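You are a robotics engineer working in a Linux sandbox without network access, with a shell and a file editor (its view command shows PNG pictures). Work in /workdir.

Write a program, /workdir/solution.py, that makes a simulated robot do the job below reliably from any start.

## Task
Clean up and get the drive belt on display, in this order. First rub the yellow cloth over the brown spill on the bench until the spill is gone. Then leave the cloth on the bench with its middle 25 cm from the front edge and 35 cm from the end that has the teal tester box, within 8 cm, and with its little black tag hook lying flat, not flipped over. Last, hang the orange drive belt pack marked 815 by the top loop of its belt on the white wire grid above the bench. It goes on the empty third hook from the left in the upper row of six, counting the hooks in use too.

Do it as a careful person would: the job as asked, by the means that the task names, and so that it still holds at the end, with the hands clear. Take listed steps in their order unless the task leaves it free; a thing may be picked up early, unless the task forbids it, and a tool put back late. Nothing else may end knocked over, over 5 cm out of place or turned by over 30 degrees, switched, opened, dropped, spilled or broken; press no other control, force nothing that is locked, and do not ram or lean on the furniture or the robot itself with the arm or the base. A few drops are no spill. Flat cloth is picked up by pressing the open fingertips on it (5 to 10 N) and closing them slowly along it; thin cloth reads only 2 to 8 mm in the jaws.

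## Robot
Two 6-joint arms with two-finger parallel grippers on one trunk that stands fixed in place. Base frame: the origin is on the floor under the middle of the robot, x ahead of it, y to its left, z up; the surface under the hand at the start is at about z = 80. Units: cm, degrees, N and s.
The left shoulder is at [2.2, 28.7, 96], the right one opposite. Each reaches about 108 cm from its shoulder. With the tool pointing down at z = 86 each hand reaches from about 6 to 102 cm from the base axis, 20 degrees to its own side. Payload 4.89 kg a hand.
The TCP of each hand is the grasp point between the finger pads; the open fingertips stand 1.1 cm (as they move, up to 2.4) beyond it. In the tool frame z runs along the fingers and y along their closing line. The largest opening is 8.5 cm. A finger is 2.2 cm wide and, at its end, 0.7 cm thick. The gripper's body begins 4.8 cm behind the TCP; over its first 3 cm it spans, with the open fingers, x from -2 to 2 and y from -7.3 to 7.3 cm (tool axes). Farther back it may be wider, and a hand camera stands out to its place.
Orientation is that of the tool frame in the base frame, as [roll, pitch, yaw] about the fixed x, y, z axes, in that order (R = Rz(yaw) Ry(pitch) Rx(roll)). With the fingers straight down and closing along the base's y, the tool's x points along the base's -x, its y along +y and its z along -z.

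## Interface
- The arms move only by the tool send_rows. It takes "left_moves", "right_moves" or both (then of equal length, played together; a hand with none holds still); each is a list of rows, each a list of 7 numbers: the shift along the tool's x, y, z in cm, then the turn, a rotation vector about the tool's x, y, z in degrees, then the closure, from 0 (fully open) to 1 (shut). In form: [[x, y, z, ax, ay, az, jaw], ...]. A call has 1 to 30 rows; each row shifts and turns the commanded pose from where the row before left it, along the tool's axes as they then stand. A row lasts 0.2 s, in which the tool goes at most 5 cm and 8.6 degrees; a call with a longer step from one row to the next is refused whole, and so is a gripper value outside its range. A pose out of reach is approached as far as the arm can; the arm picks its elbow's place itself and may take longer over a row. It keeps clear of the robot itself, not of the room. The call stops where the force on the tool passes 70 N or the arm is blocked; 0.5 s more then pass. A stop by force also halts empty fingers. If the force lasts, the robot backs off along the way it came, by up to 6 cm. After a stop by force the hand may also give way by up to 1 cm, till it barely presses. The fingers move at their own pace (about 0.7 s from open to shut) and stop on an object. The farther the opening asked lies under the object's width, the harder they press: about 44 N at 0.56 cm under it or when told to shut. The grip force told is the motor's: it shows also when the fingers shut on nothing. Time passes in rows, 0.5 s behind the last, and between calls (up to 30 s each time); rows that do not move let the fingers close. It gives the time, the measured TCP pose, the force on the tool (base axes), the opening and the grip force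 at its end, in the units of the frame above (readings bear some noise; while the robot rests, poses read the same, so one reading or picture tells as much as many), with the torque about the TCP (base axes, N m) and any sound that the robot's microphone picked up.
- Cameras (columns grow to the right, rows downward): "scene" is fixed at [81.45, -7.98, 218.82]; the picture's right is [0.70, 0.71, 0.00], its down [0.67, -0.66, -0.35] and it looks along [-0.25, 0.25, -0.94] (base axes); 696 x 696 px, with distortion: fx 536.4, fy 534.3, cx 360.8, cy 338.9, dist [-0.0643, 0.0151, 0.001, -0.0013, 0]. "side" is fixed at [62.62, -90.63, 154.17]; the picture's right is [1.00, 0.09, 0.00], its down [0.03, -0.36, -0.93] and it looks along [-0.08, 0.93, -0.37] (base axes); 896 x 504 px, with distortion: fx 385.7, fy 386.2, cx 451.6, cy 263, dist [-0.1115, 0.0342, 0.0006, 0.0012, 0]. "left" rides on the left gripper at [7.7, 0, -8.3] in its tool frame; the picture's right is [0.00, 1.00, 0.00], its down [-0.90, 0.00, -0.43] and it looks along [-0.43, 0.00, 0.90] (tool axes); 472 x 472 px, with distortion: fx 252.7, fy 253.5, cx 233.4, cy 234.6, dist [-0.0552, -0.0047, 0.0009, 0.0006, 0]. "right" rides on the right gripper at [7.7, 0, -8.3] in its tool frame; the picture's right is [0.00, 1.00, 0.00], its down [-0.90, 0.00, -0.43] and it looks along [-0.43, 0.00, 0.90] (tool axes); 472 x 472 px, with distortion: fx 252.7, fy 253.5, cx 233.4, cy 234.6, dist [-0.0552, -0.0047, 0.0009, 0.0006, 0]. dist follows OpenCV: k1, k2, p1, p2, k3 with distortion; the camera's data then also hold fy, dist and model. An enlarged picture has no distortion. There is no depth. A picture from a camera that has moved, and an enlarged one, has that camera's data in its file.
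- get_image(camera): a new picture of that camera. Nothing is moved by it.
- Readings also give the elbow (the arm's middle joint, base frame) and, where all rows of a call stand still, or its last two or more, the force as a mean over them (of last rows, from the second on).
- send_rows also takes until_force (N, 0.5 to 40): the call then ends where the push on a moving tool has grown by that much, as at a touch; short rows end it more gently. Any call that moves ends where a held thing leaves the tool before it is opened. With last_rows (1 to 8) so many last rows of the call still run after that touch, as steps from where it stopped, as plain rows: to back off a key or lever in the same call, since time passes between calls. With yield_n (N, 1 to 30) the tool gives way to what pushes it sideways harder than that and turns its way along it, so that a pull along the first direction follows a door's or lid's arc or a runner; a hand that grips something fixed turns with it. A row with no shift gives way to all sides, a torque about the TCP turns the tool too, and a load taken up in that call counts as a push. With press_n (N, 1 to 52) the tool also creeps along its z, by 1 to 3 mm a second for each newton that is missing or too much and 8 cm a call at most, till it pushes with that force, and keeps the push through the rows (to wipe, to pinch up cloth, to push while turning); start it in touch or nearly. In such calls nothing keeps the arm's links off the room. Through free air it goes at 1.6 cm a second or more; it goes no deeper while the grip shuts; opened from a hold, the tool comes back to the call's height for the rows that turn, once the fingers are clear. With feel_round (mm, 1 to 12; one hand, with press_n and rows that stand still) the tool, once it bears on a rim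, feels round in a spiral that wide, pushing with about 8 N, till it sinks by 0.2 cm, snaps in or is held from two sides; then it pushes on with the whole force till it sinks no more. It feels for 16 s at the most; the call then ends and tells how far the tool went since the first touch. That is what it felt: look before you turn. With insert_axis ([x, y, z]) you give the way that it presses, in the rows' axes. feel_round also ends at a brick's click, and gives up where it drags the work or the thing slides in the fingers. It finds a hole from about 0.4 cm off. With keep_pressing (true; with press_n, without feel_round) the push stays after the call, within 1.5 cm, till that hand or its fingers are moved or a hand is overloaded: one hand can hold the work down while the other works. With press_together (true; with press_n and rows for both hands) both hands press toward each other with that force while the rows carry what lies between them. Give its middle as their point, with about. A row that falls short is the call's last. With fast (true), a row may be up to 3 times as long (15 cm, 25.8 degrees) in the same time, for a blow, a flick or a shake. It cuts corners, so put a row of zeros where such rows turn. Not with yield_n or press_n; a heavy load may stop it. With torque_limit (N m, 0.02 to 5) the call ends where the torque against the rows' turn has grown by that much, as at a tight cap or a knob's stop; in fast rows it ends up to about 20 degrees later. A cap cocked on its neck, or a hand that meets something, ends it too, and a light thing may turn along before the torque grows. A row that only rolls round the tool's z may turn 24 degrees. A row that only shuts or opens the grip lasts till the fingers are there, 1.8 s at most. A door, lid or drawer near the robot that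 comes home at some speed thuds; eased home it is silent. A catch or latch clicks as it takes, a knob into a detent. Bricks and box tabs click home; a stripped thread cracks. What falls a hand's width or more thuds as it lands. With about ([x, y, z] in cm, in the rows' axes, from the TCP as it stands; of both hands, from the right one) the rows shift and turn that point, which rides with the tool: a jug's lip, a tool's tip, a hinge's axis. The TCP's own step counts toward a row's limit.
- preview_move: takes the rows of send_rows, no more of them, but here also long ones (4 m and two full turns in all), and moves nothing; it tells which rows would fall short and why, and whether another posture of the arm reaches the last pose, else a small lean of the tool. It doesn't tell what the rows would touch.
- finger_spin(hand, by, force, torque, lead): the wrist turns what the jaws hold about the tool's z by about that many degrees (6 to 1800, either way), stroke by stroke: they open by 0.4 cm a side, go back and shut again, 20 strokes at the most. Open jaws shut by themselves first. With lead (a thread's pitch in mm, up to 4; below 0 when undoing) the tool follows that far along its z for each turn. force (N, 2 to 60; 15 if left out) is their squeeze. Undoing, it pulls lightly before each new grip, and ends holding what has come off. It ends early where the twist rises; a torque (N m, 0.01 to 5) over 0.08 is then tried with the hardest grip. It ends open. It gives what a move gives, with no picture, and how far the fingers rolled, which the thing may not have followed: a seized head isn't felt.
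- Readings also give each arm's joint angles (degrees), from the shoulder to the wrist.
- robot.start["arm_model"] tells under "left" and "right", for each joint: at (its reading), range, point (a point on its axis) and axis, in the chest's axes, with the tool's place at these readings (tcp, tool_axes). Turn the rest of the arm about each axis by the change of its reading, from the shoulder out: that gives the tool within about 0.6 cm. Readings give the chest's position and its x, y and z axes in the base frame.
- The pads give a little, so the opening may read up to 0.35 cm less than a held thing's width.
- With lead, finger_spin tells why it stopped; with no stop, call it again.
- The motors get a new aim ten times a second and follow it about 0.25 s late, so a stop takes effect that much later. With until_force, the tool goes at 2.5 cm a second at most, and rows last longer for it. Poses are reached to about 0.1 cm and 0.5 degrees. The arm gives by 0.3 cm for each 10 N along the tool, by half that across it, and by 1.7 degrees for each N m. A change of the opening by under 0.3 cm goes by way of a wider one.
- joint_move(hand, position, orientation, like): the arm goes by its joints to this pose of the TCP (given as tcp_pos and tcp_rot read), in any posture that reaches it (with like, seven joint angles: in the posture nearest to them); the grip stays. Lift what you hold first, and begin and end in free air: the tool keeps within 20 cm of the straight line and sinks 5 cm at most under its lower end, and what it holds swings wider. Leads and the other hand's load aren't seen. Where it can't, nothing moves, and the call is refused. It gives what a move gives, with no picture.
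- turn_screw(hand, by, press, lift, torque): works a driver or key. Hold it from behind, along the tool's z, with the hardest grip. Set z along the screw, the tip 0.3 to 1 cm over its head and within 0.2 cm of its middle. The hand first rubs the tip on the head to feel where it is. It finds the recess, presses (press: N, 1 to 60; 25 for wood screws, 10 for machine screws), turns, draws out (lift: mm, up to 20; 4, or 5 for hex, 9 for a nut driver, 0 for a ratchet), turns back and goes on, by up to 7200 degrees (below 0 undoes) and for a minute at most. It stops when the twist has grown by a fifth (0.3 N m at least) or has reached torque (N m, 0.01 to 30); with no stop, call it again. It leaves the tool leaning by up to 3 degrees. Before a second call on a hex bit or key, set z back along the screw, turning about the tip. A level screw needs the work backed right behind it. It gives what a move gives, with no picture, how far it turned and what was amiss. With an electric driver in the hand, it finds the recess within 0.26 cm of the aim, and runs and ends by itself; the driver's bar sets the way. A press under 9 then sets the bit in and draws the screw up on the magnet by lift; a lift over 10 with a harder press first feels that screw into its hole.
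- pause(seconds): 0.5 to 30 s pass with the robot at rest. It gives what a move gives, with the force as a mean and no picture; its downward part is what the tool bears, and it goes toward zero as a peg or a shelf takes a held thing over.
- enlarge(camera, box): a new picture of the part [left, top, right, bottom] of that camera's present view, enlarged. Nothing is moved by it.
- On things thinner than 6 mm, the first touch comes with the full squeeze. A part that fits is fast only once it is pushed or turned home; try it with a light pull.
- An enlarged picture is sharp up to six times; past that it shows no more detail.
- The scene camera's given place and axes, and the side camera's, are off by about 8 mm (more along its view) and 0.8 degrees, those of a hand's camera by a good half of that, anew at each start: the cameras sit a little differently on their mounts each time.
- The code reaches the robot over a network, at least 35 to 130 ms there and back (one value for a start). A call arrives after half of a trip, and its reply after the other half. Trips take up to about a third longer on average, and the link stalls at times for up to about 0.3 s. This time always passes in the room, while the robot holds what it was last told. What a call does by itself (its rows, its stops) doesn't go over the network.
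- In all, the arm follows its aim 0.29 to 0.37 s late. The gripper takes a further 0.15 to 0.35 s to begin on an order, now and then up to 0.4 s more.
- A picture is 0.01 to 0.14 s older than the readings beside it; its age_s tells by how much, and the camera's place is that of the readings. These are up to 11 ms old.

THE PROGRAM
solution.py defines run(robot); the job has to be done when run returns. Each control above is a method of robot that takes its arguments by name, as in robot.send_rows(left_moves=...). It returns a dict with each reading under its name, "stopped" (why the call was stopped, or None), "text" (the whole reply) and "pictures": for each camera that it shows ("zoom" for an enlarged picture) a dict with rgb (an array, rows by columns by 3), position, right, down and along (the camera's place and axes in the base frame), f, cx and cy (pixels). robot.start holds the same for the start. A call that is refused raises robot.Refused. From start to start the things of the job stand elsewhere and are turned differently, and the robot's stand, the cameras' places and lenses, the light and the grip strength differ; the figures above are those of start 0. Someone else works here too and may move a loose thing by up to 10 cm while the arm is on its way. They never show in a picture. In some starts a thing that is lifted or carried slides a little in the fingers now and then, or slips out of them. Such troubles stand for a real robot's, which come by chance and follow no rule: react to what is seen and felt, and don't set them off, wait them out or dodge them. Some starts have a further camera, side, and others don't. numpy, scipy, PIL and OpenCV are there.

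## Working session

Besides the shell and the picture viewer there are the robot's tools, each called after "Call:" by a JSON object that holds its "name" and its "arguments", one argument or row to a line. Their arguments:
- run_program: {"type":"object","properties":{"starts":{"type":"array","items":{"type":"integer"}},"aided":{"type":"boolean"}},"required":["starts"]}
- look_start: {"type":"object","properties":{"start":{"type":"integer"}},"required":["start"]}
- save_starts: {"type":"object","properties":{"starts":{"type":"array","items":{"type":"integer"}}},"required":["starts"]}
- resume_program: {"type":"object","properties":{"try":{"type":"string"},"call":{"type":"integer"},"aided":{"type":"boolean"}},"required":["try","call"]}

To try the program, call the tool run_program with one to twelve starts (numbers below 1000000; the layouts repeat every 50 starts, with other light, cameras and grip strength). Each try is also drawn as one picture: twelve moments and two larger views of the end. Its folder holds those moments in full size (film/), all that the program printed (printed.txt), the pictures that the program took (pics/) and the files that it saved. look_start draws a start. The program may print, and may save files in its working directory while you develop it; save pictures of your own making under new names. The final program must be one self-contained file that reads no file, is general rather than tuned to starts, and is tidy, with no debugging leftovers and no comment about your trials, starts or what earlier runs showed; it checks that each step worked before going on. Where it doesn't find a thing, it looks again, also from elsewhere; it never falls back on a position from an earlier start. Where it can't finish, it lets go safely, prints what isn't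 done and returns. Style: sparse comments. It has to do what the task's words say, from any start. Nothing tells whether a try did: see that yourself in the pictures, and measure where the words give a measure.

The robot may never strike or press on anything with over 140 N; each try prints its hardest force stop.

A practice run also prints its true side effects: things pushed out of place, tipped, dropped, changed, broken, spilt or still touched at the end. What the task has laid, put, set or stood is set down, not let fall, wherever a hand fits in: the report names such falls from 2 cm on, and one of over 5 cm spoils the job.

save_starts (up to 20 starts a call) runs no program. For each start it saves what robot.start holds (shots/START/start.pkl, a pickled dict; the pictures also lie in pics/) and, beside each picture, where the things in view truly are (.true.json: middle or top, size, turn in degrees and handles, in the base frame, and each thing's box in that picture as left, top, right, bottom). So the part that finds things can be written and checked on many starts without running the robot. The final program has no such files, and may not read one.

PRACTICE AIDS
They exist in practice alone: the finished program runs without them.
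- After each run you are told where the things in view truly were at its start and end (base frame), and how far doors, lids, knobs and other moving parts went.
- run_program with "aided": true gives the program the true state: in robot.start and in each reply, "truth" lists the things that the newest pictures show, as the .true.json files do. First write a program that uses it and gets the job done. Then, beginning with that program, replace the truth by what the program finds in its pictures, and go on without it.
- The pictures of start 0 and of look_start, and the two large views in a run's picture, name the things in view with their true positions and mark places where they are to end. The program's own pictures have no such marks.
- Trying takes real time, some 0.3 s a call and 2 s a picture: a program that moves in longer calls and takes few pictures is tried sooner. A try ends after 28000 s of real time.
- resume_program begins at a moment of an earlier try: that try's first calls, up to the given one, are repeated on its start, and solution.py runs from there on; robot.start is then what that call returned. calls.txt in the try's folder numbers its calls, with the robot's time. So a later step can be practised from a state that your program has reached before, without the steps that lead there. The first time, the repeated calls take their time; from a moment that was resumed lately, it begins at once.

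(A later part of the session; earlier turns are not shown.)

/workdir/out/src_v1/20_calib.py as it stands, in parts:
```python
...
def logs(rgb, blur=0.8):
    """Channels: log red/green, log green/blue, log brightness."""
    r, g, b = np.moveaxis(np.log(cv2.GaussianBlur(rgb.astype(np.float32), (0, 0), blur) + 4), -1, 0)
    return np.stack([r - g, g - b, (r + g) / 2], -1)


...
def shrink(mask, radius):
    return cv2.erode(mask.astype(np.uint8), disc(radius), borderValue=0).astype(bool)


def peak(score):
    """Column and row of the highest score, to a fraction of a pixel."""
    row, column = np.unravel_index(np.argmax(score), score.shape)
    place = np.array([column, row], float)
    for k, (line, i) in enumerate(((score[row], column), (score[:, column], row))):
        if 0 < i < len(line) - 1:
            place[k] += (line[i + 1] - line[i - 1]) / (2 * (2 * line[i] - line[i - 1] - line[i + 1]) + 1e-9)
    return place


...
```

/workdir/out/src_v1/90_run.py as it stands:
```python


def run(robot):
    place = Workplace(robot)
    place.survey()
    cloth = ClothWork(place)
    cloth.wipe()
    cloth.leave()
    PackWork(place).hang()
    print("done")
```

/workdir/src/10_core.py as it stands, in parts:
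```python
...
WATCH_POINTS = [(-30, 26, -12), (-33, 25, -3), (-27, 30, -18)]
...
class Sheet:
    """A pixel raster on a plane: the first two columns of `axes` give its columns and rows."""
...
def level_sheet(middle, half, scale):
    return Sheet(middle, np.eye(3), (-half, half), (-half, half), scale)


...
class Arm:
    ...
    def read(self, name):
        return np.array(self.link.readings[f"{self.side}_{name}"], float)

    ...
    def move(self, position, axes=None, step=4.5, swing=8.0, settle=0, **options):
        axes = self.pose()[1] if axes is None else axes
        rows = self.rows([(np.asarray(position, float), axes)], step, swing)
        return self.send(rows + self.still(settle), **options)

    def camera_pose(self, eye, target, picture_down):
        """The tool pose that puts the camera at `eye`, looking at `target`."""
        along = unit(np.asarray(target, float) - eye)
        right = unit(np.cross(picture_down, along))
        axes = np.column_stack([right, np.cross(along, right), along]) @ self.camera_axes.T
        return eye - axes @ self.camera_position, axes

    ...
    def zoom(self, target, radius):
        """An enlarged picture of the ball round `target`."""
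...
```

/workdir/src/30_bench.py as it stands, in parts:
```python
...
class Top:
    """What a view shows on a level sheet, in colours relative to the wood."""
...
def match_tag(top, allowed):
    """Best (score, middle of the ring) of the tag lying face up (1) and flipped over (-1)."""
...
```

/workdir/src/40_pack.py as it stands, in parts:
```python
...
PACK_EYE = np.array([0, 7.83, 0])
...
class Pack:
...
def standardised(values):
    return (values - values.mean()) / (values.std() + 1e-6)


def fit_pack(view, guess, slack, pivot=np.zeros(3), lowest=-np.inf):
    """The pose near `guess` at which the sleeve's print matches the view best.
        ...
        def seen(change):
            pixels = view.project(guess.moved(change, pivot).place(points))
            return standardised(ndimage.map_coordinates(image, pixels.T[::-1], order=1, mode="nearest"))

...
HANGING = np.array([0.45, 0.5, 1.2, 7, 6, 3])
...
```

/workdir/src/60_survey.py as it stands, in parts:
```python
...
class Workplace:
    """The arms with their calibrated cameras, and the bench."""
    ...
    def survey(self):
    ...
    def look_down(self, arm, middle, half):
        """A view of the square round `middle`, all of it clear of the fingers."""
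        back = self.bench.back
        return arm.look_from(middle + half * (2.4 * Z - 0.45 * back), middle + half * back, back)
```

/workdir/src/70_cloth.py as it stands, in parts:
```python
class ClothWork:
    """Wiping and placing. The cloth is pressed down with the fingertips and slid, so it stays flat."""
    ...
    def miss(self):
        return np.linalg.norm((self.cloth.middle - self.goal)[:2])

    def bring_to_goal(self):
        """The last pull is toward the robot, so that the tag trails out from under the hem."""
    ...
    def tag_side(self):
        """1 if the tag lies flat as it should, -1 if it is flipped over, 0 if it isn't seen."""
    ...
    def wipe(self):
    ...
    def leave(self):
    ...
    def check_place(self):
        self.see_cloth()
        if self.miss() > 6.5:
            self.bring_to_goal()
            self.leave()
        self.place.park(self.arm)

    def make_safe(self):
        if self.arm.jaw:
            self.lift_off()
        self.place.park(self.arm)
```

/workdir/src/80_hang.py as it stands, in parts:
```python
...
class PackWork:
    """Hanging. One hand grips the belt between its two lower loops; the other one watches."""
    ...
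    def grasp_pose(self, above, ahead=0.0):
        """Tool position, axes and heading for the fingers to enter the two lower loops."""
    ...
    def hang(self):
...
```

```bash
cd /workdir && cat src/80_hang.py src/90_run.py
```

```text
class Slipped(Exception):
    """The pack is no longer in the fingers."""


class PackWork:
    """Hanging. One hand grips the belt between its two lower loops; the other one watches."""

    def __init__(self, place):
        self.place, self.bench = place, place.bench
        self.bend = self.find_hook()
        sign = 1 if self.bend[1] > 0 else -1
        self.arm, self.watcher = place.arms[sign], place.arms[-sign]
        self.upright = np.column_stack([-self.bench.left, Z, -self.bench.back])
        self.heading = 0.0
        self.held = None
        found = [pack for pack in map(self.find, place.tops) if pack is not None]
        self.pack = max(found, key=lambda pack: pack.score, default=None)

    def find(self, top):
        return find_pack(top, self.bench)

    def find_hook(self):
        bench, views = self.bench, []
        middle = np.mean(list(bench.ends.values()))
        for rise in (0, -8, 6):
            for sign, arm in self.place.arms.items():
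                for aside, height in ((25, 42), (8, 36)):
                    eye = bench.place(bench.depth - 52, middle + sign * aside, height + rise)
                    target = bench.place(bench.depth, middle + 0.7 * sign * aside, 70)
                    views.append(arm.look_from(eye, target, Z))
                self.place.park(arm)
            row = find_hook_row(views, bench)
            bend = None if row is None else self.inspect_hook(row[WANTED_HOOK], rise / 2)
            if bend is not None:
                return bend
        raise Unfinished("the empty third hook of the upper row was not found")

    def inspect_hook(self, bend, rise):
        views = []
        for sign, arm in self.place.arms.items():
            for offset in ([-24, 16 * sign, -10 + rise], [-22, 5 * sign, -16 + rise]):
                arm.move(*arm.camera_pose(bend + self.bench.axes @ offset, bend + 2 * Z, Z), settle=2)
                views.append(arm.zoom(bend + 4 * self.bench.back, 7))
            arm.move(arm.pose()[0] - 15 * self.bench.back)
            self.place.park(arm)
        return refine_hook(views, bend, self.bench)

    # -- picking up

    def swivel(self, position, heading, pivot=np.zeros(3)):
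        """Bring the tool's point `pivot` there, fingers down, turning as the wrist's range allows."""
        start, axes = self.arm.pose()
        start, count, poses = start + axes @ pivot, 1 + int(abs(heading - self.heading) / 40), []
        for share in np.arange(1, count + 1) / count:
            axes = turn((self.heading + share * (heading - self.heading)) * Z) @ DOWN
            poses.append((start + share * (position - start) - axes @ pivot, axes))
        self.arm.send(self.arm.rows(poses))
        across = self.arm.pose()[1][:, 1]
        halfway = (self.heading + heading) / 2
        self.heading = halfway + wrap(np.degrees(np.arctan2(-across[0], across[1])) - halfway)

    def grasp_pose(self, above, ahead=0.0):
        """Tool position, axes and heading for the fingers to enter the two lower loops."""
        position = self.pack.place(PACK_GRIP + [0, ahead - 0.5, above])
        u, v, w = self.pack.axes.T
        wanted = np.degrees(np.arctan2(v[1], v[0]))
        reach = position - SHOULDER * [1, self.arm.sign, 1]
        bearing = np.degrees(np.arctan2(reach[1], reach[0]))
        heading = bearing + np.clip(wrap(wanted - bearing), -WRIST_RANGE, WRIST_RANGE)
        return position, turn(wrap(heading - wanted) * w) @ -np.column_stack([v, u, w]), heading

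    def hover(self, aside):
        """Come down over the loops, looking on the way; False if the pack has to be sought again."""
        arm = self.arm
        position, axes, heading = self.grasp_pose(17)
        self.swivel(position + aside * axes[:, 1], heading)
        arm.send(arm.still(2))
        pack = fit_lying(arm.zoom(self.pack.middle, 12), self.pack, self.bench)
        for _ in range(4):
            if pack.score < PACK_SEEN:
                return False
            self.pack = pack
            position, axes, heading = self.grasp_pose(4.5)
            if abs(heading - self.heading) > 90:
                self.swivel(position + 12 * Z, heading)
            arm.move(position, axes, settle=2)
            pack = fit_lying(arm.look(), self.pack, self.bench)
            if pack.score > 0.75 and pack.gap_to(self.pack) < 0.4:
                return True
        return False

    def grasp(self):
        arm = self.arm
        arm.jaw = LOOP_JAW
        arm.move(*self.grasp_pose(3.5)[:2], settle=3)
        if arm.move(*self.grasp_pose(0)[:2], step=0.5, until_force=5):
            arm.move(*self.grasp_pose(0, ahead=0.6)[:2], step=0.3, until_force=5)
            arm.jaw = 1.0
            arm.send(arm.still(3))
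            if 1.6 < arm.read("finger_gap") < 2.7:
                axes = -np.eye(3)[:, [1, 0, 2]]
                self.held = Pack(-axes @ PACK_GRIP, axes)
                return True
        self.let_go()
        return False

    def draw_out(self, pose, length):
        """Back the fingers off from `pose`, clear of the sleeve's edge; False if they catch."""
        position, axes = pose
        clear = position + 0.35 * axes[:, 0]
        rows = self.arm.rows([(clear, axes), (clear - length * axes[:, 2], axes)], step=0.5)
        return self.arm.send(rows + self.arm.still(1), until_force=4)

    def let_go(self):
        arm = self.arm
        arm.jaw, self.held = LOOP_JAW, None
        arm.send(arm.still(4))
        self.draw_out(arm.pose(), 7)
        arm.jaw = 0.0

    def seek(self, near):
        """Look for the pack round `near`, then all over the bench."""
        self.withdraw()
        inward, leftward, _ = self.bench.local(near)
        near = self.bench.place(np.clip(inward, 15, self.bench.depth - 35), leftward)
        view = self.place.look_down(self.arm, near, 20)
        self.pack = (self.find(Top(view, level_sheet(near, 40, 3), self.arm.wood))
                     or self.place.search(self.find, "the belt pack"))
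        self.place.park(self.arm)

    def pick_up(self):
        for aside in (0, 3, -3) * 2:
            if self.hover(aside) and self.grasp():
                return
            self.seek(self.pack.middle)
        raise Unfinished("the belt pack could not be picked up")

    def withdraw(self):
        for arm in (self.watcher, self.arm):
            inward, leftward, upward = self.bench.local(arm.pose()[0])
            if upward < 20:
                arm.move(arm.pose()[0] + (20 - upward) * Z)
            clear = self.bench.place(min(inward, 30), leftward, max(upward, 25))
            if arm is self.arm and abs(self.heading) > 30:
                self.swivel(clear, 0.0)
            else:
                arm.move(clear)
            self.place.park(arm)

    # -- carrying and hanging

    def check_hold(self):
        if self.arm.read("finger_gap") < 0.4:
            raise Slipped

    def pose_for(self, along, above, lean):
        """The tool pose that puts the pack's eye so far along and above the rod, leaning in."""
        axes = turn(lean * self.bench.left) @ self.upright
        tool_axes = axes @ self.held.axes.T
        eye = self.bend + self.bench.axes @ [along, 0, above]
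        return eye - tool_axes @ self.held.place(PACK_EYE), tool_axes

    def eye_of(self, pack):
        """The eye's place from the bend: along the rod, to its left and above it."""
        return (pack.place(PACK_EYE) - self.bend) @ self.bench.axes

    def follow(self, stations, **options):
        """Lead the pack through these stations; False if it meets something."""
        step, swing = (0.4, 2.0) if options else (3.5, 6.0)
        rows = self.arm.rows([self.pose_for(*station) for station in stations], step, swing)
        arrived = self.arm.send(rows + self.arm.still(1), **options)
        self.check_hold()
        return arrived

    def next_watch_point(self):
        along, aside, above = next(self.watch_points)
        eye = self.bend + self.bench.axes @ [along, aside * self.watcher.sign, above]
        return self.watcher.camera_pose(eye, self.bend, Z)

    def watch(self):
        """Measure how the pack sits in the fingers; returns its eye's place, None if not seen."""
        for _ in WATCH_POINTS:
            view = self.watcher.zoom(self.held.carried(*self.arm.pose()).place([0, 3, 0]), 9)
            self.check_hold()
            pose = self.arm.pose()
            for slack in (HELD, 2.5 * HELD):
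                pack = fit_pack(view, self.held.carried(*pose), slack, PACK_GRIP, lowest=-2)
                if pack.score > PACK_SEEN:
                    self.held = pack.within(*pose)
                    return self.eye_of(pack)
            self.watcher.move(*self.next_watch_point(), settle=3)
        return None

    def aim(self, station):
        for _ in range(4):
            self.follow([station])
            eye = self.watch()
            if eye is None:
                return False
            if np.linalg.norm((eye - [station[0], 0, station[1]]) * [0.5, 0.5, 1]) < 0.13:
                break
        return True

    def carry_to_hook(self):
        arm, watcher, bench = self.arm, self.watcher, self.bench
        arm.move(arm.pose()[0] + 11 * Z, step=2.5)
        self.check_hold()
        in_front = at_height(self.bend - 42 * bench.back, bench.height + 12)
        self.swivel(in_front, 0.0, self.held.middle)
        self.check_hold()
        self.watch_points = itertools.cycle(WATCH_POINTS)
        position, axes = self.next_watch_point()
        approach = position - bench.axes @ [15, -12 * watcher.sign, 8]
        watcher.send(watcher.rows([(approach, axes), (position, axes)]))
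        self.follow([(-35, -8, 40), (-7, 3, 25)])

    def thread(self):
        """Lead the eye over the upturned tip and along the rod; True once the rod bears it."""
        way_in = [(-3, 1.85, 25), (-2, 1.4, 25), (0, 0.24, 25), (0.5, 0.08, 15), (1.3, 0, 0)]
        if self.watch() is None or not self.aim(way_in[0]):
            self.follow([(-7, 3, 25)])
            return False
        self.follow(way_in[1:], until_force=5)
        eye = self.watch()
        if eye is not None and eye[0] > 0.3 and np.abs(eye[1:]).max() < 0.8:
            self.follow([(4.5, 0, 0)], until_force=5)
            eye = self.watch()
            if eye is not None and eye[0] > 1 and np.abs(eye[1:]).max() < 0.9:
                self.follow([(eye[0], -0.8, 0)], until_force=3)
                return True
        reached = self.eye_of(self.held.carried(*self.arm.pose()))[0]
        way_out = [station for station in way_in[::-1] if station[0] < reached]
        self.follow(way_out + [(-7, 3, 25)], until_force=10)
        return False

    def see_hanging(self):
        """The pack as the watcher sees it on or near the rod, or None."""
        view = self.watcher.zoom(self.bend + 4 * self.bench.back - 8 * Z, 13)
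        for along in (4.5, 1.5, 7.5):
            eye = self.bend + self.bench.axes @ [along, 0, -0.4]
            pack = fit_pack(view, Pack(eye - self.upright @ PACK_EYE, self.upright), HANGING, PACK_EYE)
            if pack.score > PACK_SEEN:
                return pack
        return None

    def release(self):
        """Draw the fingers out of the loops, watching that the pack does not come along."""
        arm = self.arm
        position, axes = arm.pose()
        self.held = None
        for jaw, lower, aside in ((0.61, 0, 0), (0.66, 0.25, 0), (0.56, 0, 0), (0.61, 0.4, 0.2),
                                  (0.61, -0.2, -0.2)):
            arm.jaw = jaw
            arm.send(arm.still(4))
            start = position + axes @ [lower, aside, 0]
            if self.draw_out((start, axes), 3):
                pack = self.see_hanging()
                if pack is None or pack.within(*arm.pose()).place(PACK_GRIP)[2] > 2:
                    if self.draw_out((start - 3 * axes[:, 2], axes), 5):
                        arm.jaw = 0.0
                        return
            print("the fingers are still in the loops")
            arm.move(start, axes, step=0.5, until_force=4)
        raise Unfinished("the fingers do not come out of the belt's loops")

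    def hangs(self):
        for _ in WATCH_POINTS:
            pack = self.see_hanging()
            if pack is not None:
                along, aside, above = self.eye_of(pack)
                print(f"pack: its eye is {along:.1f} cm along the hook, {aside:.1f} aside, {above:.1f} above")
                if along > -1 and abs(aside) < 1.3 and -1.2 < above < 0.6:
                    return True
            self.watcher.move(*self.next_watch_point(), settle=3)
        return False

    def put_down(self):
        """Lay the pack back where it was taken from, unless the hook holds it."""
        arm = self.arm
        if not arm.move(arm.pose()[0] - 8 * self.bench.back, step=0.5, until_force=10):
            self.check_hold()
            return self.release()
        arm.move(at_height(self.bend - 45 * self.bench.back, arm.pose()[0][2]))
        self.place.park(self.watcher)
        position, _, heading = self.grasp_pose(10)
        self.swivel(at_height(arm.pose()[0], position[2] + 10), self.heading)
        self.swivel(position, heading)
        arm.move(*self.grasp_pose(-0.5)[:2], step=0.5, until_force=4)
        self.let_go()

    def hang(self):
        if self.pack is None:
            self.seek(self.bend)
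        for _ in range(6):
            try:
                self.pick_up()
                self.carry_to_hook()
                if any(self.thread() for _ in range(3)):
                    self.release()
                else:
                    self.put_down()
            except Slipped:
                print("the pack slipped out of the fingers")
                self.let_go()
            here = self.arm.pose()[0]
            if np.linalg.norm(here - self.bend) < 25 and self.hangs():
                return self.withdraw()
            self.seek(here)
        raise Unfinished("the belt pack could not be hung")

    def make_safe(self):
        if self.held is not None:
            self.put_down()
        if self.arm.jaw == 0:
            self.withdraw()


def run(robot):
    to_do = ["wipe off the spill", "leave the cloth at its place", "hang the belt pack"]
    place, work = Workplace(robot), None
    try:
        place.survey()
        work = cloth = ClothWork(place)
        cloth.wipe()
        to_do.pop(0)
        cloth.leave()
        to_do.pop(0)
        work = PackWork(place)
        work.hang()
        work, to_do = cloth, ["check that the cloth is still at its place"]
        cloth.check_place()
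        print("finished")
    except (Unfinished, robot.Refused) as trouble:
        print(f"stopped: {trouble}. Not done: {', '.join(to_do)}")
        if work is not None:
            with contextlib.suppress(Slipped, robot.Refused):
                work.make_safe()
```

```bash
cd /workdir && cat src/30_bench.py src/40_pack.py
```

```text
# ---------------------------------------------------------------- seeing the bench

class Top:
    """What a view shows on a level sheet, in colours relative to the wood."""

    def __init__(self, view, sheet, wood):
        self.view, self.sheet = view, sheet
        rgb, self.shown = sheet.look(view)
        tone = logs(rgb) - wood
        tone[..., 0] = np.where(rgb[..., 0] > 248, np.maximum(tone[..., 0], 0), tone[..., 0])
        self.wood = is_wood(tone) & self.shown
        if self.wood.any():
            tone[..., 2] -= np.median(tone[..., 2][self.wood])
        self.red, self.yellow, self.light = np.moveaxis(tone, -1, 0)


def blobs(mask, least):
    """The connected parts of at least so many pixels, the largest first."""
    labels, _ = ndimage.label(mask)
    sizes = np.bincount(labels.ravel())
    return [labels == k for k in np.argsort(-sizes) if k and sizes[k] >= least]


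class Bench:
    """The bench's edges. The columns of `axes` point to its back, to its left and up."""

    def __init__(self, tops):
        sheet = tops[0].sheet
        seen = np.any([top.shown for top in tops], 0)
        wood = shrink(grow(np.any([top.wood for top in tops], 0), 1), 1)
        parts = blobs(grow(shrink(wood, 3), 3), 3000 * sheet.scale ** 2)
        if not parts:
            raise Unfinished("the bench was not found")
        area = ndimage.binary_fill_holes(parts[0])

        def border(rows, columns):
            beyond = np.roll(area, (-rows, -columns), (0, 1))
            points = sheet.points[area & ~beyond & np.roll(seen, (-4 * rows, -4 * columns), (0, 1))]
            if len(points) < 10 * sheet.scale:
                raise Unfinished("an edge of the bench was not found")
            return points

        dx, dy, x, y = cv2.fitLine(border(0, -1)[:, :2].astype(np.float32), cv2.DIST_WELSCH,
                                   0, 0.01, 0.001).ravel()
        self.left = np.array([dx, dy, 0], float) * np.sign(dy)
        self.back = np.cross(self.left, Z)
        self.axes = np.column_stack([self.back, self.left, Z])
        self.height = sheet.origin[2]
        self.origin = np.dot([x, y, 0], self.back) * self.back + self.height * Z
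        self.depth = np.percentile(self.local(border(0, 1))[:, 0], 80)
        self.ends = {}
        for sign in (1, -1):
            points = self.local(border(sign, 0))
            self.ends[sign] = np.median(points[points[:, 0] < np.percentile(points[:, 0], 40), 1])

    def local(self, points):
        return (points - self.origin) @ self.axes

    def place(self, inward, leftward, upward=0.0):
        return self.origin + self.axes @ [inward, leftward, upward]

    def carries(self, points, margin=0.0):
        inward, leftward, _ = np.moveaxis(self.local(points), -1, 0)
        return ((inward > margin) & (inward < self.depth - margin)
                & (leftward < self.ends[1] - margin) & (leftward > self.ends[-1] + margin))

    def tester_end(self, tops):
        """1 if the dark teal box stands at the left end, -1 at the right, None if it isn't seen."""
        sheet = tops[0].sheet
        teal = np.any([top.shown & (top.red < -0.3) & (np.abs(top.yellow + 0.24) < 0.14)
                       & (top.light < -0.4) for top in tops], 0)
        teal = shrink(teal, 1) & self.carries(sheet.points, -8)
        leftward = self.local(sheet.points[teal])[:, 1]
        areas = {sign: np.sum(sign * (end - leftward) < 32) / sheet.scale ** 2
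                 for sign, end in self.ends.items()}
        sign = max(areas, key=areas.get)
        return sign if areas[sign] > 4 + 2 * areas[-sign] else None


def measure_bench(tops):
    try:
        return Bench(tops)
    except Unfinished:
        return None


class Patch:
    """An area on a sheet."""

    def __init__(self, sheet, mask):
        self.sheet, self.mask = sheet, mask
        self.points = sheet.points[mask]
        self.middle = self.points.mean(0)
        self.area = len(self.points) / sheet.scale ** 2
        self.radius = np.linalg.norm(self.points - self.middle, axis=1).max()


def is_yellow(top):
    return top.shown & (top.yellow > 0.5) & (top.red < 0.28) & (top.light > -1.3)


def find_spill(top, bench):
    """The largest dark brown patch with bare wood round it."""
    scale = top.sheet.scale
    brown = top.shown & (top.red > 0.15) & (top.light < -0.42) & bench.carries(top.sheet.points, 2)
    for blob in blobs(shrink(grow(brown, 2), 2), 8 * scale ** 2):
        ring = grow(blob, 2 * scale) & ~grow(blob, 0.8 * scale)
        if top.wood[ring].mean() > 0.75:
            return Patch(top.sheet, blob)
    return None


def spill_left(top, spill):
    """The area round the spill's place that is still browner than the wood, and the share hidden."""
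    scale = top.sheet.scale
    bare = top.shown & ~grow(is_yellow(top), 1.8 * scale) & (top.light > -1.2)
    distance = np.linalg.norm(top.sheet.points - spill.middle, axis=-1)
    red = cv2.GaussianBlur(top.red, (0, 0), 0.3 * scale)
    stained = red - np.median(red[top.wood]) > 0.05
    near = distance < spill.radius + 4
    return np.sum(stained & bare & near) / scale ** 2, 1 - bare[distance < spill.radius].mean()


class Cloth(Patch):
    def __init__(self, top, pile, whole):
        super().__init__(top.sheet, whole)
        self.top = top
        self.depth = ndimage.distance_transform_edt(pile) / top.sheet.scale
        near = grow(whole, 1.5 * top.sheet.scale)
        self.in_full_view = top.shown[near].all() and not (near[[0, -1]].any() or near[:, [0, -1]].any())

    def press_point(self, way):
        """A spot well inside the hem that leads when the cloth is drawn this way."""
        points = self.sheet.points[self.depth >= min(5.5, self.depth.max() - 1)]
        offsets, way = points - self.middle, unit(way)
        return points[np.argmax(offsets @ way - 0.3 * np.abs(np.cross(offsets, way)[:, 2]))]


def find_cloth(top):
    scale = top.sheet.scale
    yellow = shrink(grow(is_yellow(top), 1), 1)
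    parts = blobs(grow(yellow, 1.5 * scale), 150 * scale ** 2)
    if not parts:
        return None
    whole = shrink(ndimage.binary_fill_holes(parts[0]), 0.8 * scale)
    hem = top.light < -1.2
    return Cloth(top, shrink(whole, 0.7 * scale) & ~hem, whole)


def tag_shape(angle, hand, scale):
    """The tag, an open ring on a square tab, and the area it is judged in; `hand` 1 is face up."""
    sheet = Sheet(np.zeros(3), turn(-angle * Z), (-3.6, 3.6), (-3.6, 3.6), scale)
    u, v = sheet.points[..., 0], hand * sheet.points[..., 1]
    bearing, reach = np.degrees(np.arctan2(v, u)), np.hypot(u, v)
    ring = (np.abs(reach - 1.15) < 0.35) & ((bearing > -13) | (bearing < -80))
    tab = (np.abs(u - 2.2) < 0.87) & (np.abs(v) < 0.8)
    shape = cv2.GaussianBlur((ring | tab).astype(np.float32), (0, 0), 0.12 * scale)
    judged = (reach < 2.0) | ((np.abs(u - 2.1) < 0.7) & (np.abs(v) < 1.2))
    return shape, judged.astype(np.float32)


def match_tag(top, allowed):
    """Best (score, middle of the ring) of the tag lying face up (1) and flipped over (-1)."""
    scale = top.sheet.scale
    dark = np.clip(-top.light - 0.25, 0, 0.6).astype(np.float32)
    yellow = is_yellow(top)
    hem = grow(yellow, 1.1 * scale) & ~yellow & (top.light < -1.2)
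    counted = (top.shown & ~hem).astype(np.float32)
    best = {}
    for hand in (1, -1):
        found = []
        for angle in range(0, 360, 8):
            shape, judged = tag_shape(angle, hand, scale)
            half = len(shape) // 2

            def total(image, kernel):
                return cv2.filter2D(image * counted, -1, kernel * judged, anchor=(half, half))

            count, darks, shapes = np.maximum(total(1, 1), 1), total(dark, 1), total(1, shape)
            spreads = [np.maximum(total(dark * dark, 1) - darks ** 2 / count, 0.02 * count),
                       np.maximum(total(1, shape * shape) - shapes ** 2 / count, 0.1 * count)]
            score = (total(dark, shape) - darks * shapes / count) / np.sqrt(np.prod(spreads, 0))
            score[~allowed | (count < 0.55 * judged.sum())] = -1
            index = np.unravel_index(np.argmax(score), score.shape)
            found.append((score[index], top.sheet.points[index]))
        best[hand] = max(found, key=lambda item: item[0])
    return best


# ---------------------------------------------------------------- seeing the pack
# In the pack's own axes u runs across it, v toward its top loop and w out of its face.

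PACK_HALF = np.array([4.35, 11.25, 1.1])
PACK_EYE = np.array([0, 7.83, 0])
PACK_GRIP = np.array([0, -7.83, 1.5])
PACK_SEEN = 0.88


class Pack:
    def __init__(self, middle, axes, score=0.0):
        self.middle, self.axes, self.score = middle, axes, score

    def place(self, local):
        return self.middle + np.asarray(local, float) @ self.axes.T

    def moved(self, change, pivot):
        """Shifted by change[:3] and turned by change[3:] about `pivot`, all in its own axes."""
        axes = self.axes @ turn(change[3:])
        return Pack(self.place(pivot + change[:3]) - axes @ pivot, axes)

    def within(self, position, axes):
        """The same pack in the frame that has this pose."""
        return Pack(axes.T @ (self.middle - position), axes.T @ self.axes)

    def carried(self, position, axes):
        """The reverse of `within`."""
        return Pack(position + axes @ self.middle, axes @ self.axes)

    def gap_to(self, other):
        ends = [PACK_EYE, PACK_GRIP]
        return np.linalg.norm(self.place(ends) - other.place(ends), axis=1).max()


def sleeve_print(blur, lowest):
    """Points on the sleeve's face, and how orange it is there: toothed bands and a gear badge."""
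    sheet = Sheet(PACK_HALF[2] * Z, np.eye(3), (-5.0, 5.01), (-7.2, 7.6), 20)
    u, v = sheet.uv[..., 0], sheet.uv[..., 1]
    band_teeth = np.clip(1.6 * np.cos(9 * np.pi * u / PACK_HALF[0]) + 0.4, -1, 1)
    badge_teeth = np.clip(1.6 * np.cos(24 * np.arctan2(v - 1.59, u) + 0.76), -1, 1)
    bands = 5.9 - 0.18 * band_teeth - np.abs(v - 0.2)
    badge = np.hypot(u, v - 1.59) - 3.1 - 0.14 * badge_teeth
    orange = cv2.GaussianBlur(np.clip(0.5 + 20 * np.minimum(bands, badge), 0, 1), (0, 0), 20 * blur)
    lettering = (((np.abs(u) < 3.4 + blur) & (np.abs(v + 3.6) < 1.3 + blur))
                 | (np.hypot(u, v - 1.59) < 2.4))
    used = ~lettering & (v > lowest) & (np.abs(v - 0.2) < 6.8) & (np.abs(u) < 4.2 - 0.6 * blur)
    thinned = np.s_[::2 + int(6 * blur), ::2 + int(6 * blur)]
    return sheet.points[thinned][used[thinned]], orange[thinned][used[thinned]]


def redness(view, blur):
    red, green, _ = np.moveaxis(cv2.GaussianBlur(view.rgb.astype(float), (0, 0), 0.6), -1, 0)
    return cv2.GaussianBlur((red - green) / (red + green + 20), (0, 0), blur)


def standardised(values):
    return (values - values.mean()) / (values.std() + 1e-6)


def fit_pack(view, guess, slack, pivot=np.zeros(3), lowest=-np.inf):
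    """The pose near `guess` at which the sleeve's print matches the view best.

    `slack` tells how far the guess is likely to be off, in the terms of Pack.moved.
    """
    pixels_per_cm = view.focal[0] / np.linalg.norm(guess.middle - view.position)
    changes = np.vstack([np.zeros(6), 1.5 * slack * np.random.default_rng(0).normal(size=(400, 6))])
    for blur in (0.5, 0.25, 0.1):
        points, orange = sleeve_print(blur, lowest)
        shown = view.shows(guess.moved(changes[0], pivot).place(points))
        if shown.mean() < 0.4:
            return Pack(guess.middle, guess.axes)
        points, orange = points[shown], standardised(orange[shown])
        image = redness(view, 0.7 * blur * pixels_per_cm)

        def seen(change):
            pixels = view.project(guess.moved(change, pivot).place(points))
            return standardised(ndimage.map_coordinates(image, pixels.T[::-1], order=1, mode="nearest"))

        changes = [least_squares(lambda x: np.append(seen(x) - orange, x / slack),
                                 max(changes, key=lambda x: seen(x) @ orange),
                                 loss="soft_l1", f_scale=0.5, x_scale=slack,
                                 xtol=1e-4, ftol=1e-4, max_nfev=25).x]
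    found = guess.moved(changes[0], pivot)
    found.score = np.mean(seen(changes[0]) * orange)
    return found


LYING_FLAT = np.array([0.7, 0.7, 0.001, 0.01, 0.01, 4])
LYING_ANYHOW = np.array([0.7, 0.7, 1, 8, 8, 4])
HELD = np.array([0.15, 0.5, 0.4, 6, 2, 3])
HANGING = np.array([0.45, 0.5, 1.2, 7, 6, 3])


def fit_lying(view, guess, bench):
    """The pack flat on the bench, unless a raised or leaning one fits clearly better."""
    heading = np.degrees(np.arctan2(guess.axes[1, 0], guess.axes[0, 0]))
    level = Pack(at_height(guess.middle, bench.height + PACK_HALF[2]), turn(heading * Z))
    flat = fit_pack(view, level, LYING_FLAT)
    free = fit_pack(view, flat if flat.score > PACK_SEEN else guess, LYING_ANYHOW)
    return free if 1 - free.score < 0.7 * (1 - flat.score) else flat


def find_pack(top, bench):
    """The pack that lies on the bench, as well as this view shows it."""
    sheet, eye = top.sheet, top.view.position
    orange = top.shown & (top.red > 0.2) & (top.yellow < 0.45) & bench.carries(sheet.points, -4)
    found = []
    for blob in blobs(shrink(grow(orange, 2), 2), 35 * sheet.scale ** 2)[:4]:
        face = sheet.points[blob]
        face += (eye - face) * 2 * PACK_HALF[2] / (eye[2] - bench.height)
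        middle, sides, angle = cv2.minAreaRect(face[:, :2].astype(np.float32))
        if max(sides) < 19 and min(sides) > 5:
            for half_turn in (0, 180):
                axes = turn((angle + half_turn + 90 * (sides[0] > sides[1])) * Z)
                guess = Pack(at_height(middle, bench.height + PACK_HALF[2]), axes)
                found.append(fit_lying(top.view, guess, bench))
    best = max(found, key=lambda pack: pack.score, default=None)
    return best if best is not None and best.score > PACK_SEEN else None
```

```bash
cd /workdir && cat src/50_hook.py src/60_survey.py src/70_cloth.py; cat dev/log.py; cp out/solution_good_019.py solution.py; ls runs
```

```text
# ---------------------------------------------------------------- seeing the hooks
# A hook is a level rod with an upturned tip; its place is that of the bend between them.

HOOK_OUT, HOOK_TIP = 12.0, 0.9


def rod_score(view, points, way, width):
    """How much darker than on both sides the view is along rods that run this way at `points`."""
    pixels = width * view.focal[0] / np.linalg.norm(points.mean((0, 1)) - view.position)
    light = logs(view.rgb, 0.3 * pixels)[..., 2]
    aside = width * unit(np.cross(points - view.position, way))
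    sides = np.minimum(view.sample(light, points + aside), view.sample(light, points - aside))
    return np.clip(sides - view.sample(light, points), -0.05, 0.15)


def find_hook_row(views, bench):
    """The hooks of the highest row of evenly spaced ones, from left to right, or None."""
    sheet = Sheet(bench.place(bench.depth, 0), np.roll(bench.axes, -1, 1),
                  (bench.ends[-1], bench.ends[1]), (25, 85), 4)
    total = count = 0
    for view in views:
        slices = [sheet.points - out * bench.back for out in np.linspace(7, HOOK_OUT, 7)]
        shown = view.shows(slices[0]) & view.shows(slices[-1])
        total += shown * np.mean([rod_score(view, points, bench.back, 0.55) for points in slices], 0)
        count += shown
    score = ndimage.maximum_filter(total / np.maximum(count, 3), (3, 5))
    width, combs = score.shape[1], []
    for pitch in np.arange(10, 22, 0.125) * sheet.scale:
        steps = np.round(pitch * np.arange(HOOKS_IN_ROW + 2)).astype(int)
        teeth = np.array([score[:, step:step + width - steps[-1]] for step in steps])
        fit = teeth[1:-1].mean(0) - np.maximum(teeth[[0, -1]], 0).mean(0) / 3
        fit[(teeth[[1, -2]].min(0) < 0.035) | (teeth[[0, -1]].max(0) > 0.035)] = 0
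        combs += [(fit[row].max(), row, fit[row].argmax() + steps[1:-1]) for row in range(len(fit))]
    best = max(comb[0] for comb in combs)
    if best < 0.04:
        return None
    highest = max(row for fit, row, _ in combs if fit > 0.75 * best)
    _, row, columns = max((comb for comb in combs if comb[1] > highest - 3 * sheet.scale),
                          key=lambda comb: comb[0])
    return sheet.points[row, columns[::-1]] - HOOK_OUT * bench.back


def refine_hook(views, bend, bench):
    """The bend's exact place from close views; None unless they show the whole hook bare."""
    def scores(bends, way, lengths):
        points = bends[:, None] + np.outer(lengths, way)
        return np.mean([rod_score(view, points, way, 0.36) for view in views], 0)

    def best(bends, score):
        weight = np.maximum(score - 0.85 * score.max(), 0) + 1e-9
        return np.average(bends, 0, weight), score.max()

    tip, rod = Z - bench.back, np.linspace(0.5, 9, 18)
    bends = Sheet(bend, np.roll(bench.axes, -1, 1), (-1.5, 1.5), (-1.5, 1.5), 20).points.reshape(-1, 3)
    bend, _ = best(bends, scores(bends, bench.back, rod).mean(1))
    bends = bend + np.outer(np.arange(-3, 3, 0.05), bench.back)
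    bend, tip_score = best(bends, scores(bends, tip, np.linspace(0.25, HOOK_TIP - 0.1, 6)).mean(1))
    rod_scores = scores(bend[None], bench.back, rod).reshape(3, -1).mean(1)
    shaded_underside = 0.06 * Z
    return bend + shaded_underside if min(tip_score, *rod_scores) > 0.04 else None


# ---------------------------------------------------------------- the job

class Workplace:
    """The arms with their calibrated cameras, and the bench."""

    def __init__(self, robot):
        link = Link(robot)
        self.arms = {1: Arm(link, "left"), -1: Arm(link, "right")}
        self.bench = None

    def park(self, arm):
        arm.move([45, 42 * arm.sign, 118], DOWN)

    def calibrate_camera(self, arm):
        pictures = []
        for x, y in ((60, 28), (52, 20), (66, 36)):
            spot = np.array([x, y * arm.sign, TOLD_HEIGHT])
            for eye, target, yaw in (([-28, 0, 24], [4, 0, 0], 0), ([-10, -22, 26], [-6, 6, 0], 65),
                                     ([-6, -14, 32], [-6, -14, 0], 0), ([-6, 14, 32], [-6, 14, 0], 0),
                                     ([-10, 20, 26], [-6, -8, 0], -65)):
                view = arm.look_from(spot + eye, spot + target, turn(yaw * Z) @ X, settle=5)
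                pictures.append(view.picture)
            arm.mount_error, height, marks, arm.wood = calibrate(pictures, spot)
            if marks > 200:
                return height
        raise Unfinished(f"the {arm.side} camera could not be calibrated")

    def overviews(self, arm, shift=0):
        """Views of this arm's half of the bench, one after the other."""
        for eye, target in (([46, 22, 140], [58, 22, 80]), ([48, 34, 136], [105, 40, 80]),
                            ([46, 48, 138], [60, 62, 80])):
            mirror, step = np.array([1, arm.sign, 1]), shift * (X - arm.sign * Y)
            yield arm.look_from(eye * mirror + step / 2, target * mirror + step)
        self.park(arm)

    def survey(self):
        for arm in self.arms.values():
            self.park(arm)
        heights = []
        for arm in self.arms.values():
            heights.append(self.calibrate_camera(arm))
            self.park(arm)
        self.plan = Sheet(np.mean(heights) * Z, np.eye(3), (0, 135), (-125, 135), 3)
        self.tops = []
        for shift in (0, 8, -8):
            self.tops += [Top(view, self.plan, arm.wood) for arm in self.arms.values()
                          for view in self.overviews(arm, shift)]
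            self.bench = measure_bench(self.tops)
            self.tester_end = self.bench and self.bench.tester_end(self.tops)
            if self.tester_end:
                return
        raise Unfinished("the bench with its tester box was not found")

    def search(self, find, what):
        """Look over the whole bench from several places until `find` finds something."""
        for shift in (0, 8, -8):
            for arm in self.arms.values():
                self.park(arm)
            for arm in self.arms.values():
                for view in self.overviews(arm, shift):
                    found = find(Top(view, self.plan, arm.wood))
                    if found is not None:
                        self.park(arm)
                        return found
        raise Unfinished(f"{what} was not found")

    def look_down(self, arm, middle, half):
        """A view of the square round `middle`, all of it clear of the fingers."""
        back = self.bench.back
        return arm.look_from(middle + half * (2.4 * Z - 0.45 * back), middle + half * back, back)


class ClothWork:
    """Wiping and placing. The cloth is pressed down with the fingertips and slid, so it stays flat."""

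    def __init__(self, place):
        self.place, self.bench = place, place.bench
        end = place.tester_end
        self.goal = self.bench.place(CLOTH_FROM_FRONT, self.bench.ends[end] - end * CLOTH_FROM_END)
        self.arm = place.arms[end]
        self.spill = self.first_seen(lambda top: find_spill(top, self.bench), "the spill")
        self.cloth = self.first_seen(find_cloth, "the cloth")

    def first_seen(self, find, what):
        found = [patch for patch in map(find, self.place.tops) if patch is not None]
        return max(found, key=lambda patch: patch.area) if found else self.place.search(find, what)

    def see_cloth(self, near=None):
        near = self.cloth.middle if near is None else near
        for half in (22, 24, 26, 26):
            view = self.place.look_down(self.arm, at_height(near, self.bench.height), half)
            sheet = level_sheet(at_height(near, self.bench.height + 0.4), 40, 5)
            cloth = find_cloth(Top(view, sheet, self.arm.wood))
            if cloth is not None and cloth.in_full_view:
                self.cloth = cloth
                return cloth
            near = (cloth or self.place.search(find_cloth, "the cloth")).middle
        raise Unfinished("the cloth could not be seen whole")

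    def press_at(self, spot):
        """Set the fingertips down on the cloth; False if it is no longer there."""
        arm = self.arm
        arm.move(spot + 14 * Z, DOWN)
        arm.move(spot + 5.5 * Z, DOWN, settle=2)
        top = Top(arm.look(), level_sheet(spot, 3.5, 5), arm.wood)
        if (top.yellow[top.shown] > 0.4).mean() < 0.9:
            return False
        arm.jaw = WIPING_JAW
        arm.send(arm.still(2))
        arm.move(spot, DOWN, step=0.5, until_force=4)
        arm.send(arm.still(4), press_n=WIPING_FORCE)
        return True

    def slide(self, points):
        height = self.arm.pose()[0][2]
        rows = self.arm.rows([(at_height(point, height), DOWN) for point in points], step=1.5)
        return self.arm.send(rows, press_n=WIPING_FORCE)

    def lift_off(self):
        arm = self.arm
        clear = at_height(arm.pose()[0], self.bench.height + 9)
        for _ in range(3):
            if arm.move(clear, DOWN, step=1.5):
                break
        arm.jaw = 0.0
        arm.send(arm.still(2))

    def press_leading(self, way_from):
        """Press on the part of the cloth that leads in its way; returns that spot and the way."""
        for _ in range(4):
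            way = way_from(self.cloth.middle) * [1, 1, 0]
            spot = self.cloth.press_point(way)
            if self.press_at(spot):
                return spot, way
            self.see_cloth()
        raise Unfinished("the cloth could not be pressed")

    def rub(self):
        middle, reach = self.spill.middle, self.spill.radius
        self.press_leading(lambda cloth: middle - cloth)
        strokes = [middle + self.bench.axes @ [end * (reach + 0.5), lane * reach, 0]
                   for lane in (-0.5, 0.5, -0.2, 0.2, 0) for end in (-1, 1)]
        self.slide([middle] + strokes + [middle - reach * self.bench.back])
        self.lift_off()
        self.see_cloth(middle + 8 * self.bench.back)

    def draw(self, goal):
        spot, way = self.press_leading(lambda cloth: goal - cloth)
        self.slide([spot + way])
        self.lift_off()
        self.see_cloth(goal)

    def miss(self):
        return np.linalg.norm((self.cloth.middle - self.goal)[:2])

    def bring_to_goal(self):
        """The last pull is toward the robot, so that the tag trails out from under the hem."""
        inward = -self.place.tester_end * self.bench.left
        self.draw(self.goal + 4.5 * self.bench.back + 3.5 * inward)
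        for _ in range(4):
            self.draw(self.goal - 1.5 * self.bench.back + inward)
            if self.miss() < 4:
                return
        if self.miss() > 6:
            raise Unfinished("the cloth could not be brought to its place")

    def spill_gone(self):
        view = self.place.look_down(self.arm, self.spill.middle, 12)
        top = Top(view, level_sheet(self.spill.middle, 14, 8), self.arm.wood)
        area, hidden = spill_left(top, self.spill)
        print(f"spill: {area:.1f} of {self.spill.area:.0f} cm2 left, {hidden:.0%} of its place hidden")
        return area < 1.5 and hidden < 0.7

    def tag_side(self):
        """1 if the tag lies flat as it should, -1 if it is flipped over, 0 if it isn't seen."""
        top = self.cloth.top
        near = grow(self.cloth.mask, 5 * top.sheet.scale) & shrink(top.shown, 2 * top.sheet.scale)
        _, self.tag = max(match_tag(top, near).values(), key=lambda item: item[0])
        self.place.look_down(self.arm, self.tag, 10)
        close = Top(self.arm.zoom(self.tag, 7), level_sheet(self.tag, 6, 10), self.arm.wood)
        found = match_tag(close, np.linalg.norm(close.sheet.uv, axis=-1) < 1.5)
        side = max(found, key=lambda hand: found[hand][0])
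        print(f"tag: fits {found[1][0]:.2f} face up, {found[-1][0]:.2f} flipped")
        return side if found[side][0] > max(0.75, found[-side][0] + 0.06) else 0

    def wipe(self):
        self.see_cloth()
        for _ in range(4):
            self.rub()
            self.bring_to_goal()
            if self.spill_gone():
                return
        raise Unfinished("the spill does not come off")

    def leave(self):
        side = self.tag_side()
        for _ in range(2):
            if side != 1:
                self.bring_to_goal()
                side = self.tag_side()
        if side != 1:
            print("not done: the tag is flipped over" if side else "not checked: the tag is hidden")
        print(f"cloth: {self.miss():.1f} cm from its place")
        self.place.park(self.arm)

    def check_place(self):
        self.see_cloth()
        if self.miss() > 6.5:
            self.bring_to_goal()
            self.leave()
        self.place.park(self.arm)

    def make_safe(self):
        if self.arm.jaw:
            self.lift_off()
        self.place.park(self.arm)


import time as _t, pickle
np.set_printoptions(precision=2,suppress=True,linewidth=170)
_now=[0]
def _spy(cls,name,show=lambda r:r):
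    f=getattr(cls,name)
    def g(self,*a,**k):
        r=f(self,*a,**k); print(f'  [{_now[0]:.0f}] {name}',*[x for x in a if isinstance(x,(tuple,list,float,int))],'->',show(self,r) if show.__code__.co_argcount==2 else r); return r
    setattr(cls,name,g)
_send=Arm.send
def _s(self,rows,**o):
    r=_send(self,rows,**o); t=self.link.readings; h=self.side; _now[0]=t['time']
    extra=[l[:170] for l in t['text'].split('\n') if not l.startswith(('left_','right_','chest','time','stopped','stops so far')) and 'allow a turn' not in l and l.strip()]
    if extra or (t['stopped'] and not ('as much as was asked' in t['stopped'] and o.get('until_force')==4 and self.jaw==WIPING_JAW)):
        print('    !',t['time'],h,t[h+'_tcp_pos'],'F',t[h+'_ft_force'],'gap',t[h+'_finger_gap'],(t['stopped'] or '')[:90],extra or '')
    return r
Arm.send=_s
_cal=calibrate
def calibrate(*a):
    r=_cal(*a); print('  cal',r[0],round(r[1],2),r[2]); return r
_spy(Workplace,'survey',lambda s,r:(s.bench.origin,s.bench.back,round(s.bench.depth,1),np.array(list(s.bench.ends.values())),s.tester_end))

_pa=ClothWork.press_at
def _p(s,x):
    r=_pa(s,x)
    if not r: print('  press_at False')
    return r
ClothWork.press_at=_p
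_spy(PackWork,'find_hook')
_spy(PackWork,'hover',lambda s,r:(r,s.pack.middle,turn_vector(s.pack.axes),round(s.pack.score,3)))
_spy(PackWork,'grasp',lambda s,r:(r,s.arm.read('finger_gap'),s.arm.read('finger_force')))
_spy(PackWork,'watch',lambda s,r:(r,'held',s.held.place(PACK_GRIP),turn_vector(-np.eye(3)[:,[1,0,2]].T@s.held.axes),s.arm.read('ft_force')))
_spy(PackWork,'thread')
_spy(PackWork,'see_hanging',lambda s,r:r and (s.eye_of(r),turn_vector(s.upright.T@r.axes),round(r.score,3),r.within(*s.arm.pose()).place(PACK_GRIP)))
_spy(PackWork,'seek',lambda s,r:(s.pack.middle,turn_vector(s.pack.axes),round(s.pack.score,3)))

_do=PackWork.draw_out
def _d(self,pose,length):
    r=_do(self,pose,length); 
    if not r: print('  draw_out',length,r,self.arm.pose()[0],self.arm.read('finger_gap'),self.arm.read('ft_force')); self.watcher.zoom(self.arm.pose()[0]+2*X,6); self.arm.look()
    return r
PackWork.draw_out=_d

_fp=fit_pack
def fit_pack(*a,**k):
    r=_fp(*a,**k)
    if 'lowest' in k and r.score<0.95: print('   watch score',round(r.score,3))
    return r
002_start1
005_start0
006_start0
007_start0
008_start0
009_start0
009_start27
009_start8
010_start0
010_start27
010_start8
011_start27
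012_start1
012_start2
012_start3
012_start4
012_start5
012_start6
012_start7
012_start9
013_start0
014_start2
015_start2
016_start2
017_start60
017_start61
017_start62
018_start63
018_start64
018_start65
019_start66
019_start67
019_start68
019_start69
019_start70
019_start77
020_start0
020_start1
020_start2
020_start3
020_start4
020_start5
021_start5
021_start63
022_start0
022_start3
022_start62
022_start64
022_start65
022_start77
```

```bash
cd /workdir && python - <<'EOF'
import re
def sub(path, old, new):
    s=open(path).read()
    assert s.count(old)==1,(path,old,s.count(old))
    open(path,'w').write(s.replace(old,new))

sub('src/80_hang.py','''        self.held = None
        found = [pack''','''        self.held = None
        self.watch_points = itertools.cycle(WATCH_POINTS)
        found = [pack''')
sub('src/80_hang.py','''        arm.move(*self.grasp_pose(3.5)[:2], settle=3)
        if arm''','''        for above in (3.8, 3.5):
            arm.move(*self.grasp_pose(above)[:2], settle=2)
        if arm''')
sub('src/80_hang.py','''        for _ in range(6):
            try:''','''        for _ in range(12):
            try:''')
sub('src/80_hang.py','''                arm.move(*arm.camera_pose(bend + self.bench.axes @ offset, bend + 2 * Z, Z), settle=2)
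''','''                eye = bend + self.bench.axes @ offset
                arm.move(*arm.camera_pose(eye, bend + 2 * Z, Z), settle=2)
''')
sub('src/80_hang.py','''"""Bring the tool's point `pivot` there, fingers down, turning as the wrist's range allows."""''',
 '''"""Bring the tool's point `pivot` there, fingers down, turning within the wrist's range."""''')
sub('src/80_hang.py','''"""Come down over the loops, looking on the way; False if the pack has to be sought again."""''',
 '''"""Come down over the loops, looking on the way; False if the pack is not there."""''')
sub('src/80_hang.py','''            pack = fit_pack(view, Pack(eye - self.upright @ PACK_EYE, self.upright), HANGING, PACK_EYE)
''','''            guess = Pack(eye - self.upright @ PACK_EYE, self.upright)
            pack = fit_pack(view, guess, HANGING, PACK_EYE)
''')
sub('src/80_hang.py','''                print(f"pack: its eye is {along:.1f} cm along the hook, {aside:.1f} aside, {above:.1f} above")
                if along > -1 and abs(aside) < 1.3 and -1.2 < above < 0.6:
                    return True
''','''                if along > -1 and abs(aside) < 1.3 and -1.2 < above < 0.6:
                    print(f"pack: hangs on the hook, {along:.1f} cm behind its tip")
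                    return True
''')
sub('src/80_hang.py','''            print("the fingers are still in the loops")
''','')
sub('src/20_calib.py','''    r, g, b = np.moveaxis(np.log(cv2.GaussianBlur(rgb.astype(np.float32), (0, 0), blur) + 4), -1, 0)
''','''    r, g, b = cv2.split(np.log(cv2.GaussianBlur(rgb.astype(np.float32), (0, 0), blur) + 4))
''')
sub('src/20_calib.py','''            place[k] += (line[i + 1] - line[i - 1]) / (2 * (2 * line[i] - line[i - 1] - line[i + 1]) + 1e-9)
''','''            before, at, after = line[i - 1:i + 2]
            place[k] += (after - before) / (2 * (2 * at - before - after) + 1e-9)
''')
sub('src/30_bench.py','''        self.in_full_view = top.shown[near].all() and not (near[[0, -1]].any() or near[:, [0, -1]].any())
''','''        self.in_full_view = shrink(top.shown, 1)[near].all()
''')
sub('src/30_bench.py','''"""1 if the dark teal box stands at the left end, -1 at the right, None if it isn't seen."""''',
 '''"""1 if the dark teal box stands at the left end, -1 at the right, None if not seen."""''')
sub('src/30_bench.py','''"""The area round the spill's place that is still browner than the wood, and the share hidden."""''',
 '''"""The area at the spill's place that is still browner than wood, and the share hidden."""''')
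sub('src/30_bench.py','''"""The tag, an open ring on a square tab, and the area it is judged in; `hand` 1 is face up."""''',
 '''"""The tag, an open ring on a square tab, and the area judged; `hand` 1 is face up."""''')
sub('src/40_pack.py','''            return standardised(ndimage.map_coordinates(image, pixels.T[::-1], order=1, mode="nearest"))
''','''            values = ndimage.map_coordinates(image, pixels.T[::-1], order=1, mode="nearest")
            return standardised(values)
''')
sub('src/50_hook.py','''    bends = Sheet(bend, np.roll(bench.axes, -1, 1), (-1.5, 1.5), (-1.5, 1.5), 20).points.reshape(-1, 3)
''','''    across = Sheet(bend, np.roll(bench.axes, -1, 1), (-1.5, 1.5), (-1.5, 1.5), 20)
    bends = across.points.reshape(-1, 3)
''')
sub('src/70_cloth.py','''"""Wiping and placing. The cloth is pressed down with the fingertips and slid, so it stays flat."""''',
 '''"""Wiping and placing. The fingertips press on the cloth and slide it, so it stays flat."""''')
sub('src/70_cloth.py','''        _, self.tag = max(match_tag(top, near).values(), key=lambda item: item[0])
        self.place.look_down(self.arm, self.tag, 10)
        close = Top(self.arm.zoom(self.tag, 7), level_sheet(self.tag, 6, 10), self.arm.wood)
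''','''        _, tag = max(match_tag(top, near).values(), key=lambda item: item[0])
        self.place.look_down(self.arm, tag, 10)
        close = Top(self.arm.zoom(tag, 7), level_sheet(tag, 6, 10), self.arm.wood)
''')
sub('src/70_cloth.py','''        side = self.tag_side()
        for _ in range(2):
            if side != 1:
                self.bring_to_goal()
                side = self.tag_side()
        if side != 1:
            print("not done: the tag is flipped over" if side else "not checked: the tag is hidden")
        print(f"cloth: {self.miss():.1f} cm from its place")
''','''        for attempt in range(3):
            if attempt:
                self.bring_to_goal()
            self.tag_flat = self.tag_side() == 1
            if self.tag_flat:
                break
        print(f"cloth: {self.miss():.1f} cm from its place")
''')
sub('src/70_cloth.py','''        self.arm = place.arms[end]
''','''        self.arm = place.arms[end]
        self.tag_flat = False
''')
sub('src/60_survey.py','''        self.bench = None

''','''        self.plan = self.bench = self.tester_end = None
        self.tops = []

''')
sub('src/60_survey.py','''        self.tops = []
        for shift in (0, 8, -8):
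            self.tops +=''','''        for shift in (0, 8, -8):
            self.tops +=''')
open('src/90_run.py','w').write('''

def run(robot):
    to_do = ["wipe off the spill", "leave the cloth at its place", "hang the belt pack"]
    place, work = Workplace(robot), None
    try:
        place.survey()
        work = cloth = ClothWork(place)
        cloth.wipe()
        to_do.pop(0)
        cloth.leave()
        to_do.pop(0)
        work = PackWork(place)
        work.hang()
        work, to_do = cloth, ["check that the cloth is still at its place"]
        cloth.check_place()
        print("finished" if cloth.tag_flat else "Not done: the tag was not seen lying flat")
    except (Unfinished, robot.Refused) as trouble:
        print(f"stopped: {trouble}. Not done: {', '.join(to_do)}")
        if work is not None:
            with contextlib.suppress(Slipped, Unfinished, robot.Refused):
                work.make_safe()
''')
EOF
cat src/*.py > /tmp/s.py; awk 'length>100{print FILENAME": "FNR": "length": "$0}' src/*.py; python -m pyflakes /tmp/s.py 2>&1 | head; python -c "
import sys; sys.path.insert(0,'/tmp'); import s"
```

```text
src/50_hook.py: 26: 101:         total += shown * np.mean([rod_score(view, points, bench.back, 0.55) for points in slices], 0)
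src/60_survey.py: 22: 102:                                      ([-6, -14, 32], [-6, -14, 0], 0), ([-6, 14, 32], [-6, 14, 0], 0),
src/70_cloth.py: 102: 103:         print(f"spill: {area:.1f} of {self.spill.area:.0f} cm2 left, {hidden:.0%} of its place hidden")
python3.13: No module named pyflakes
```

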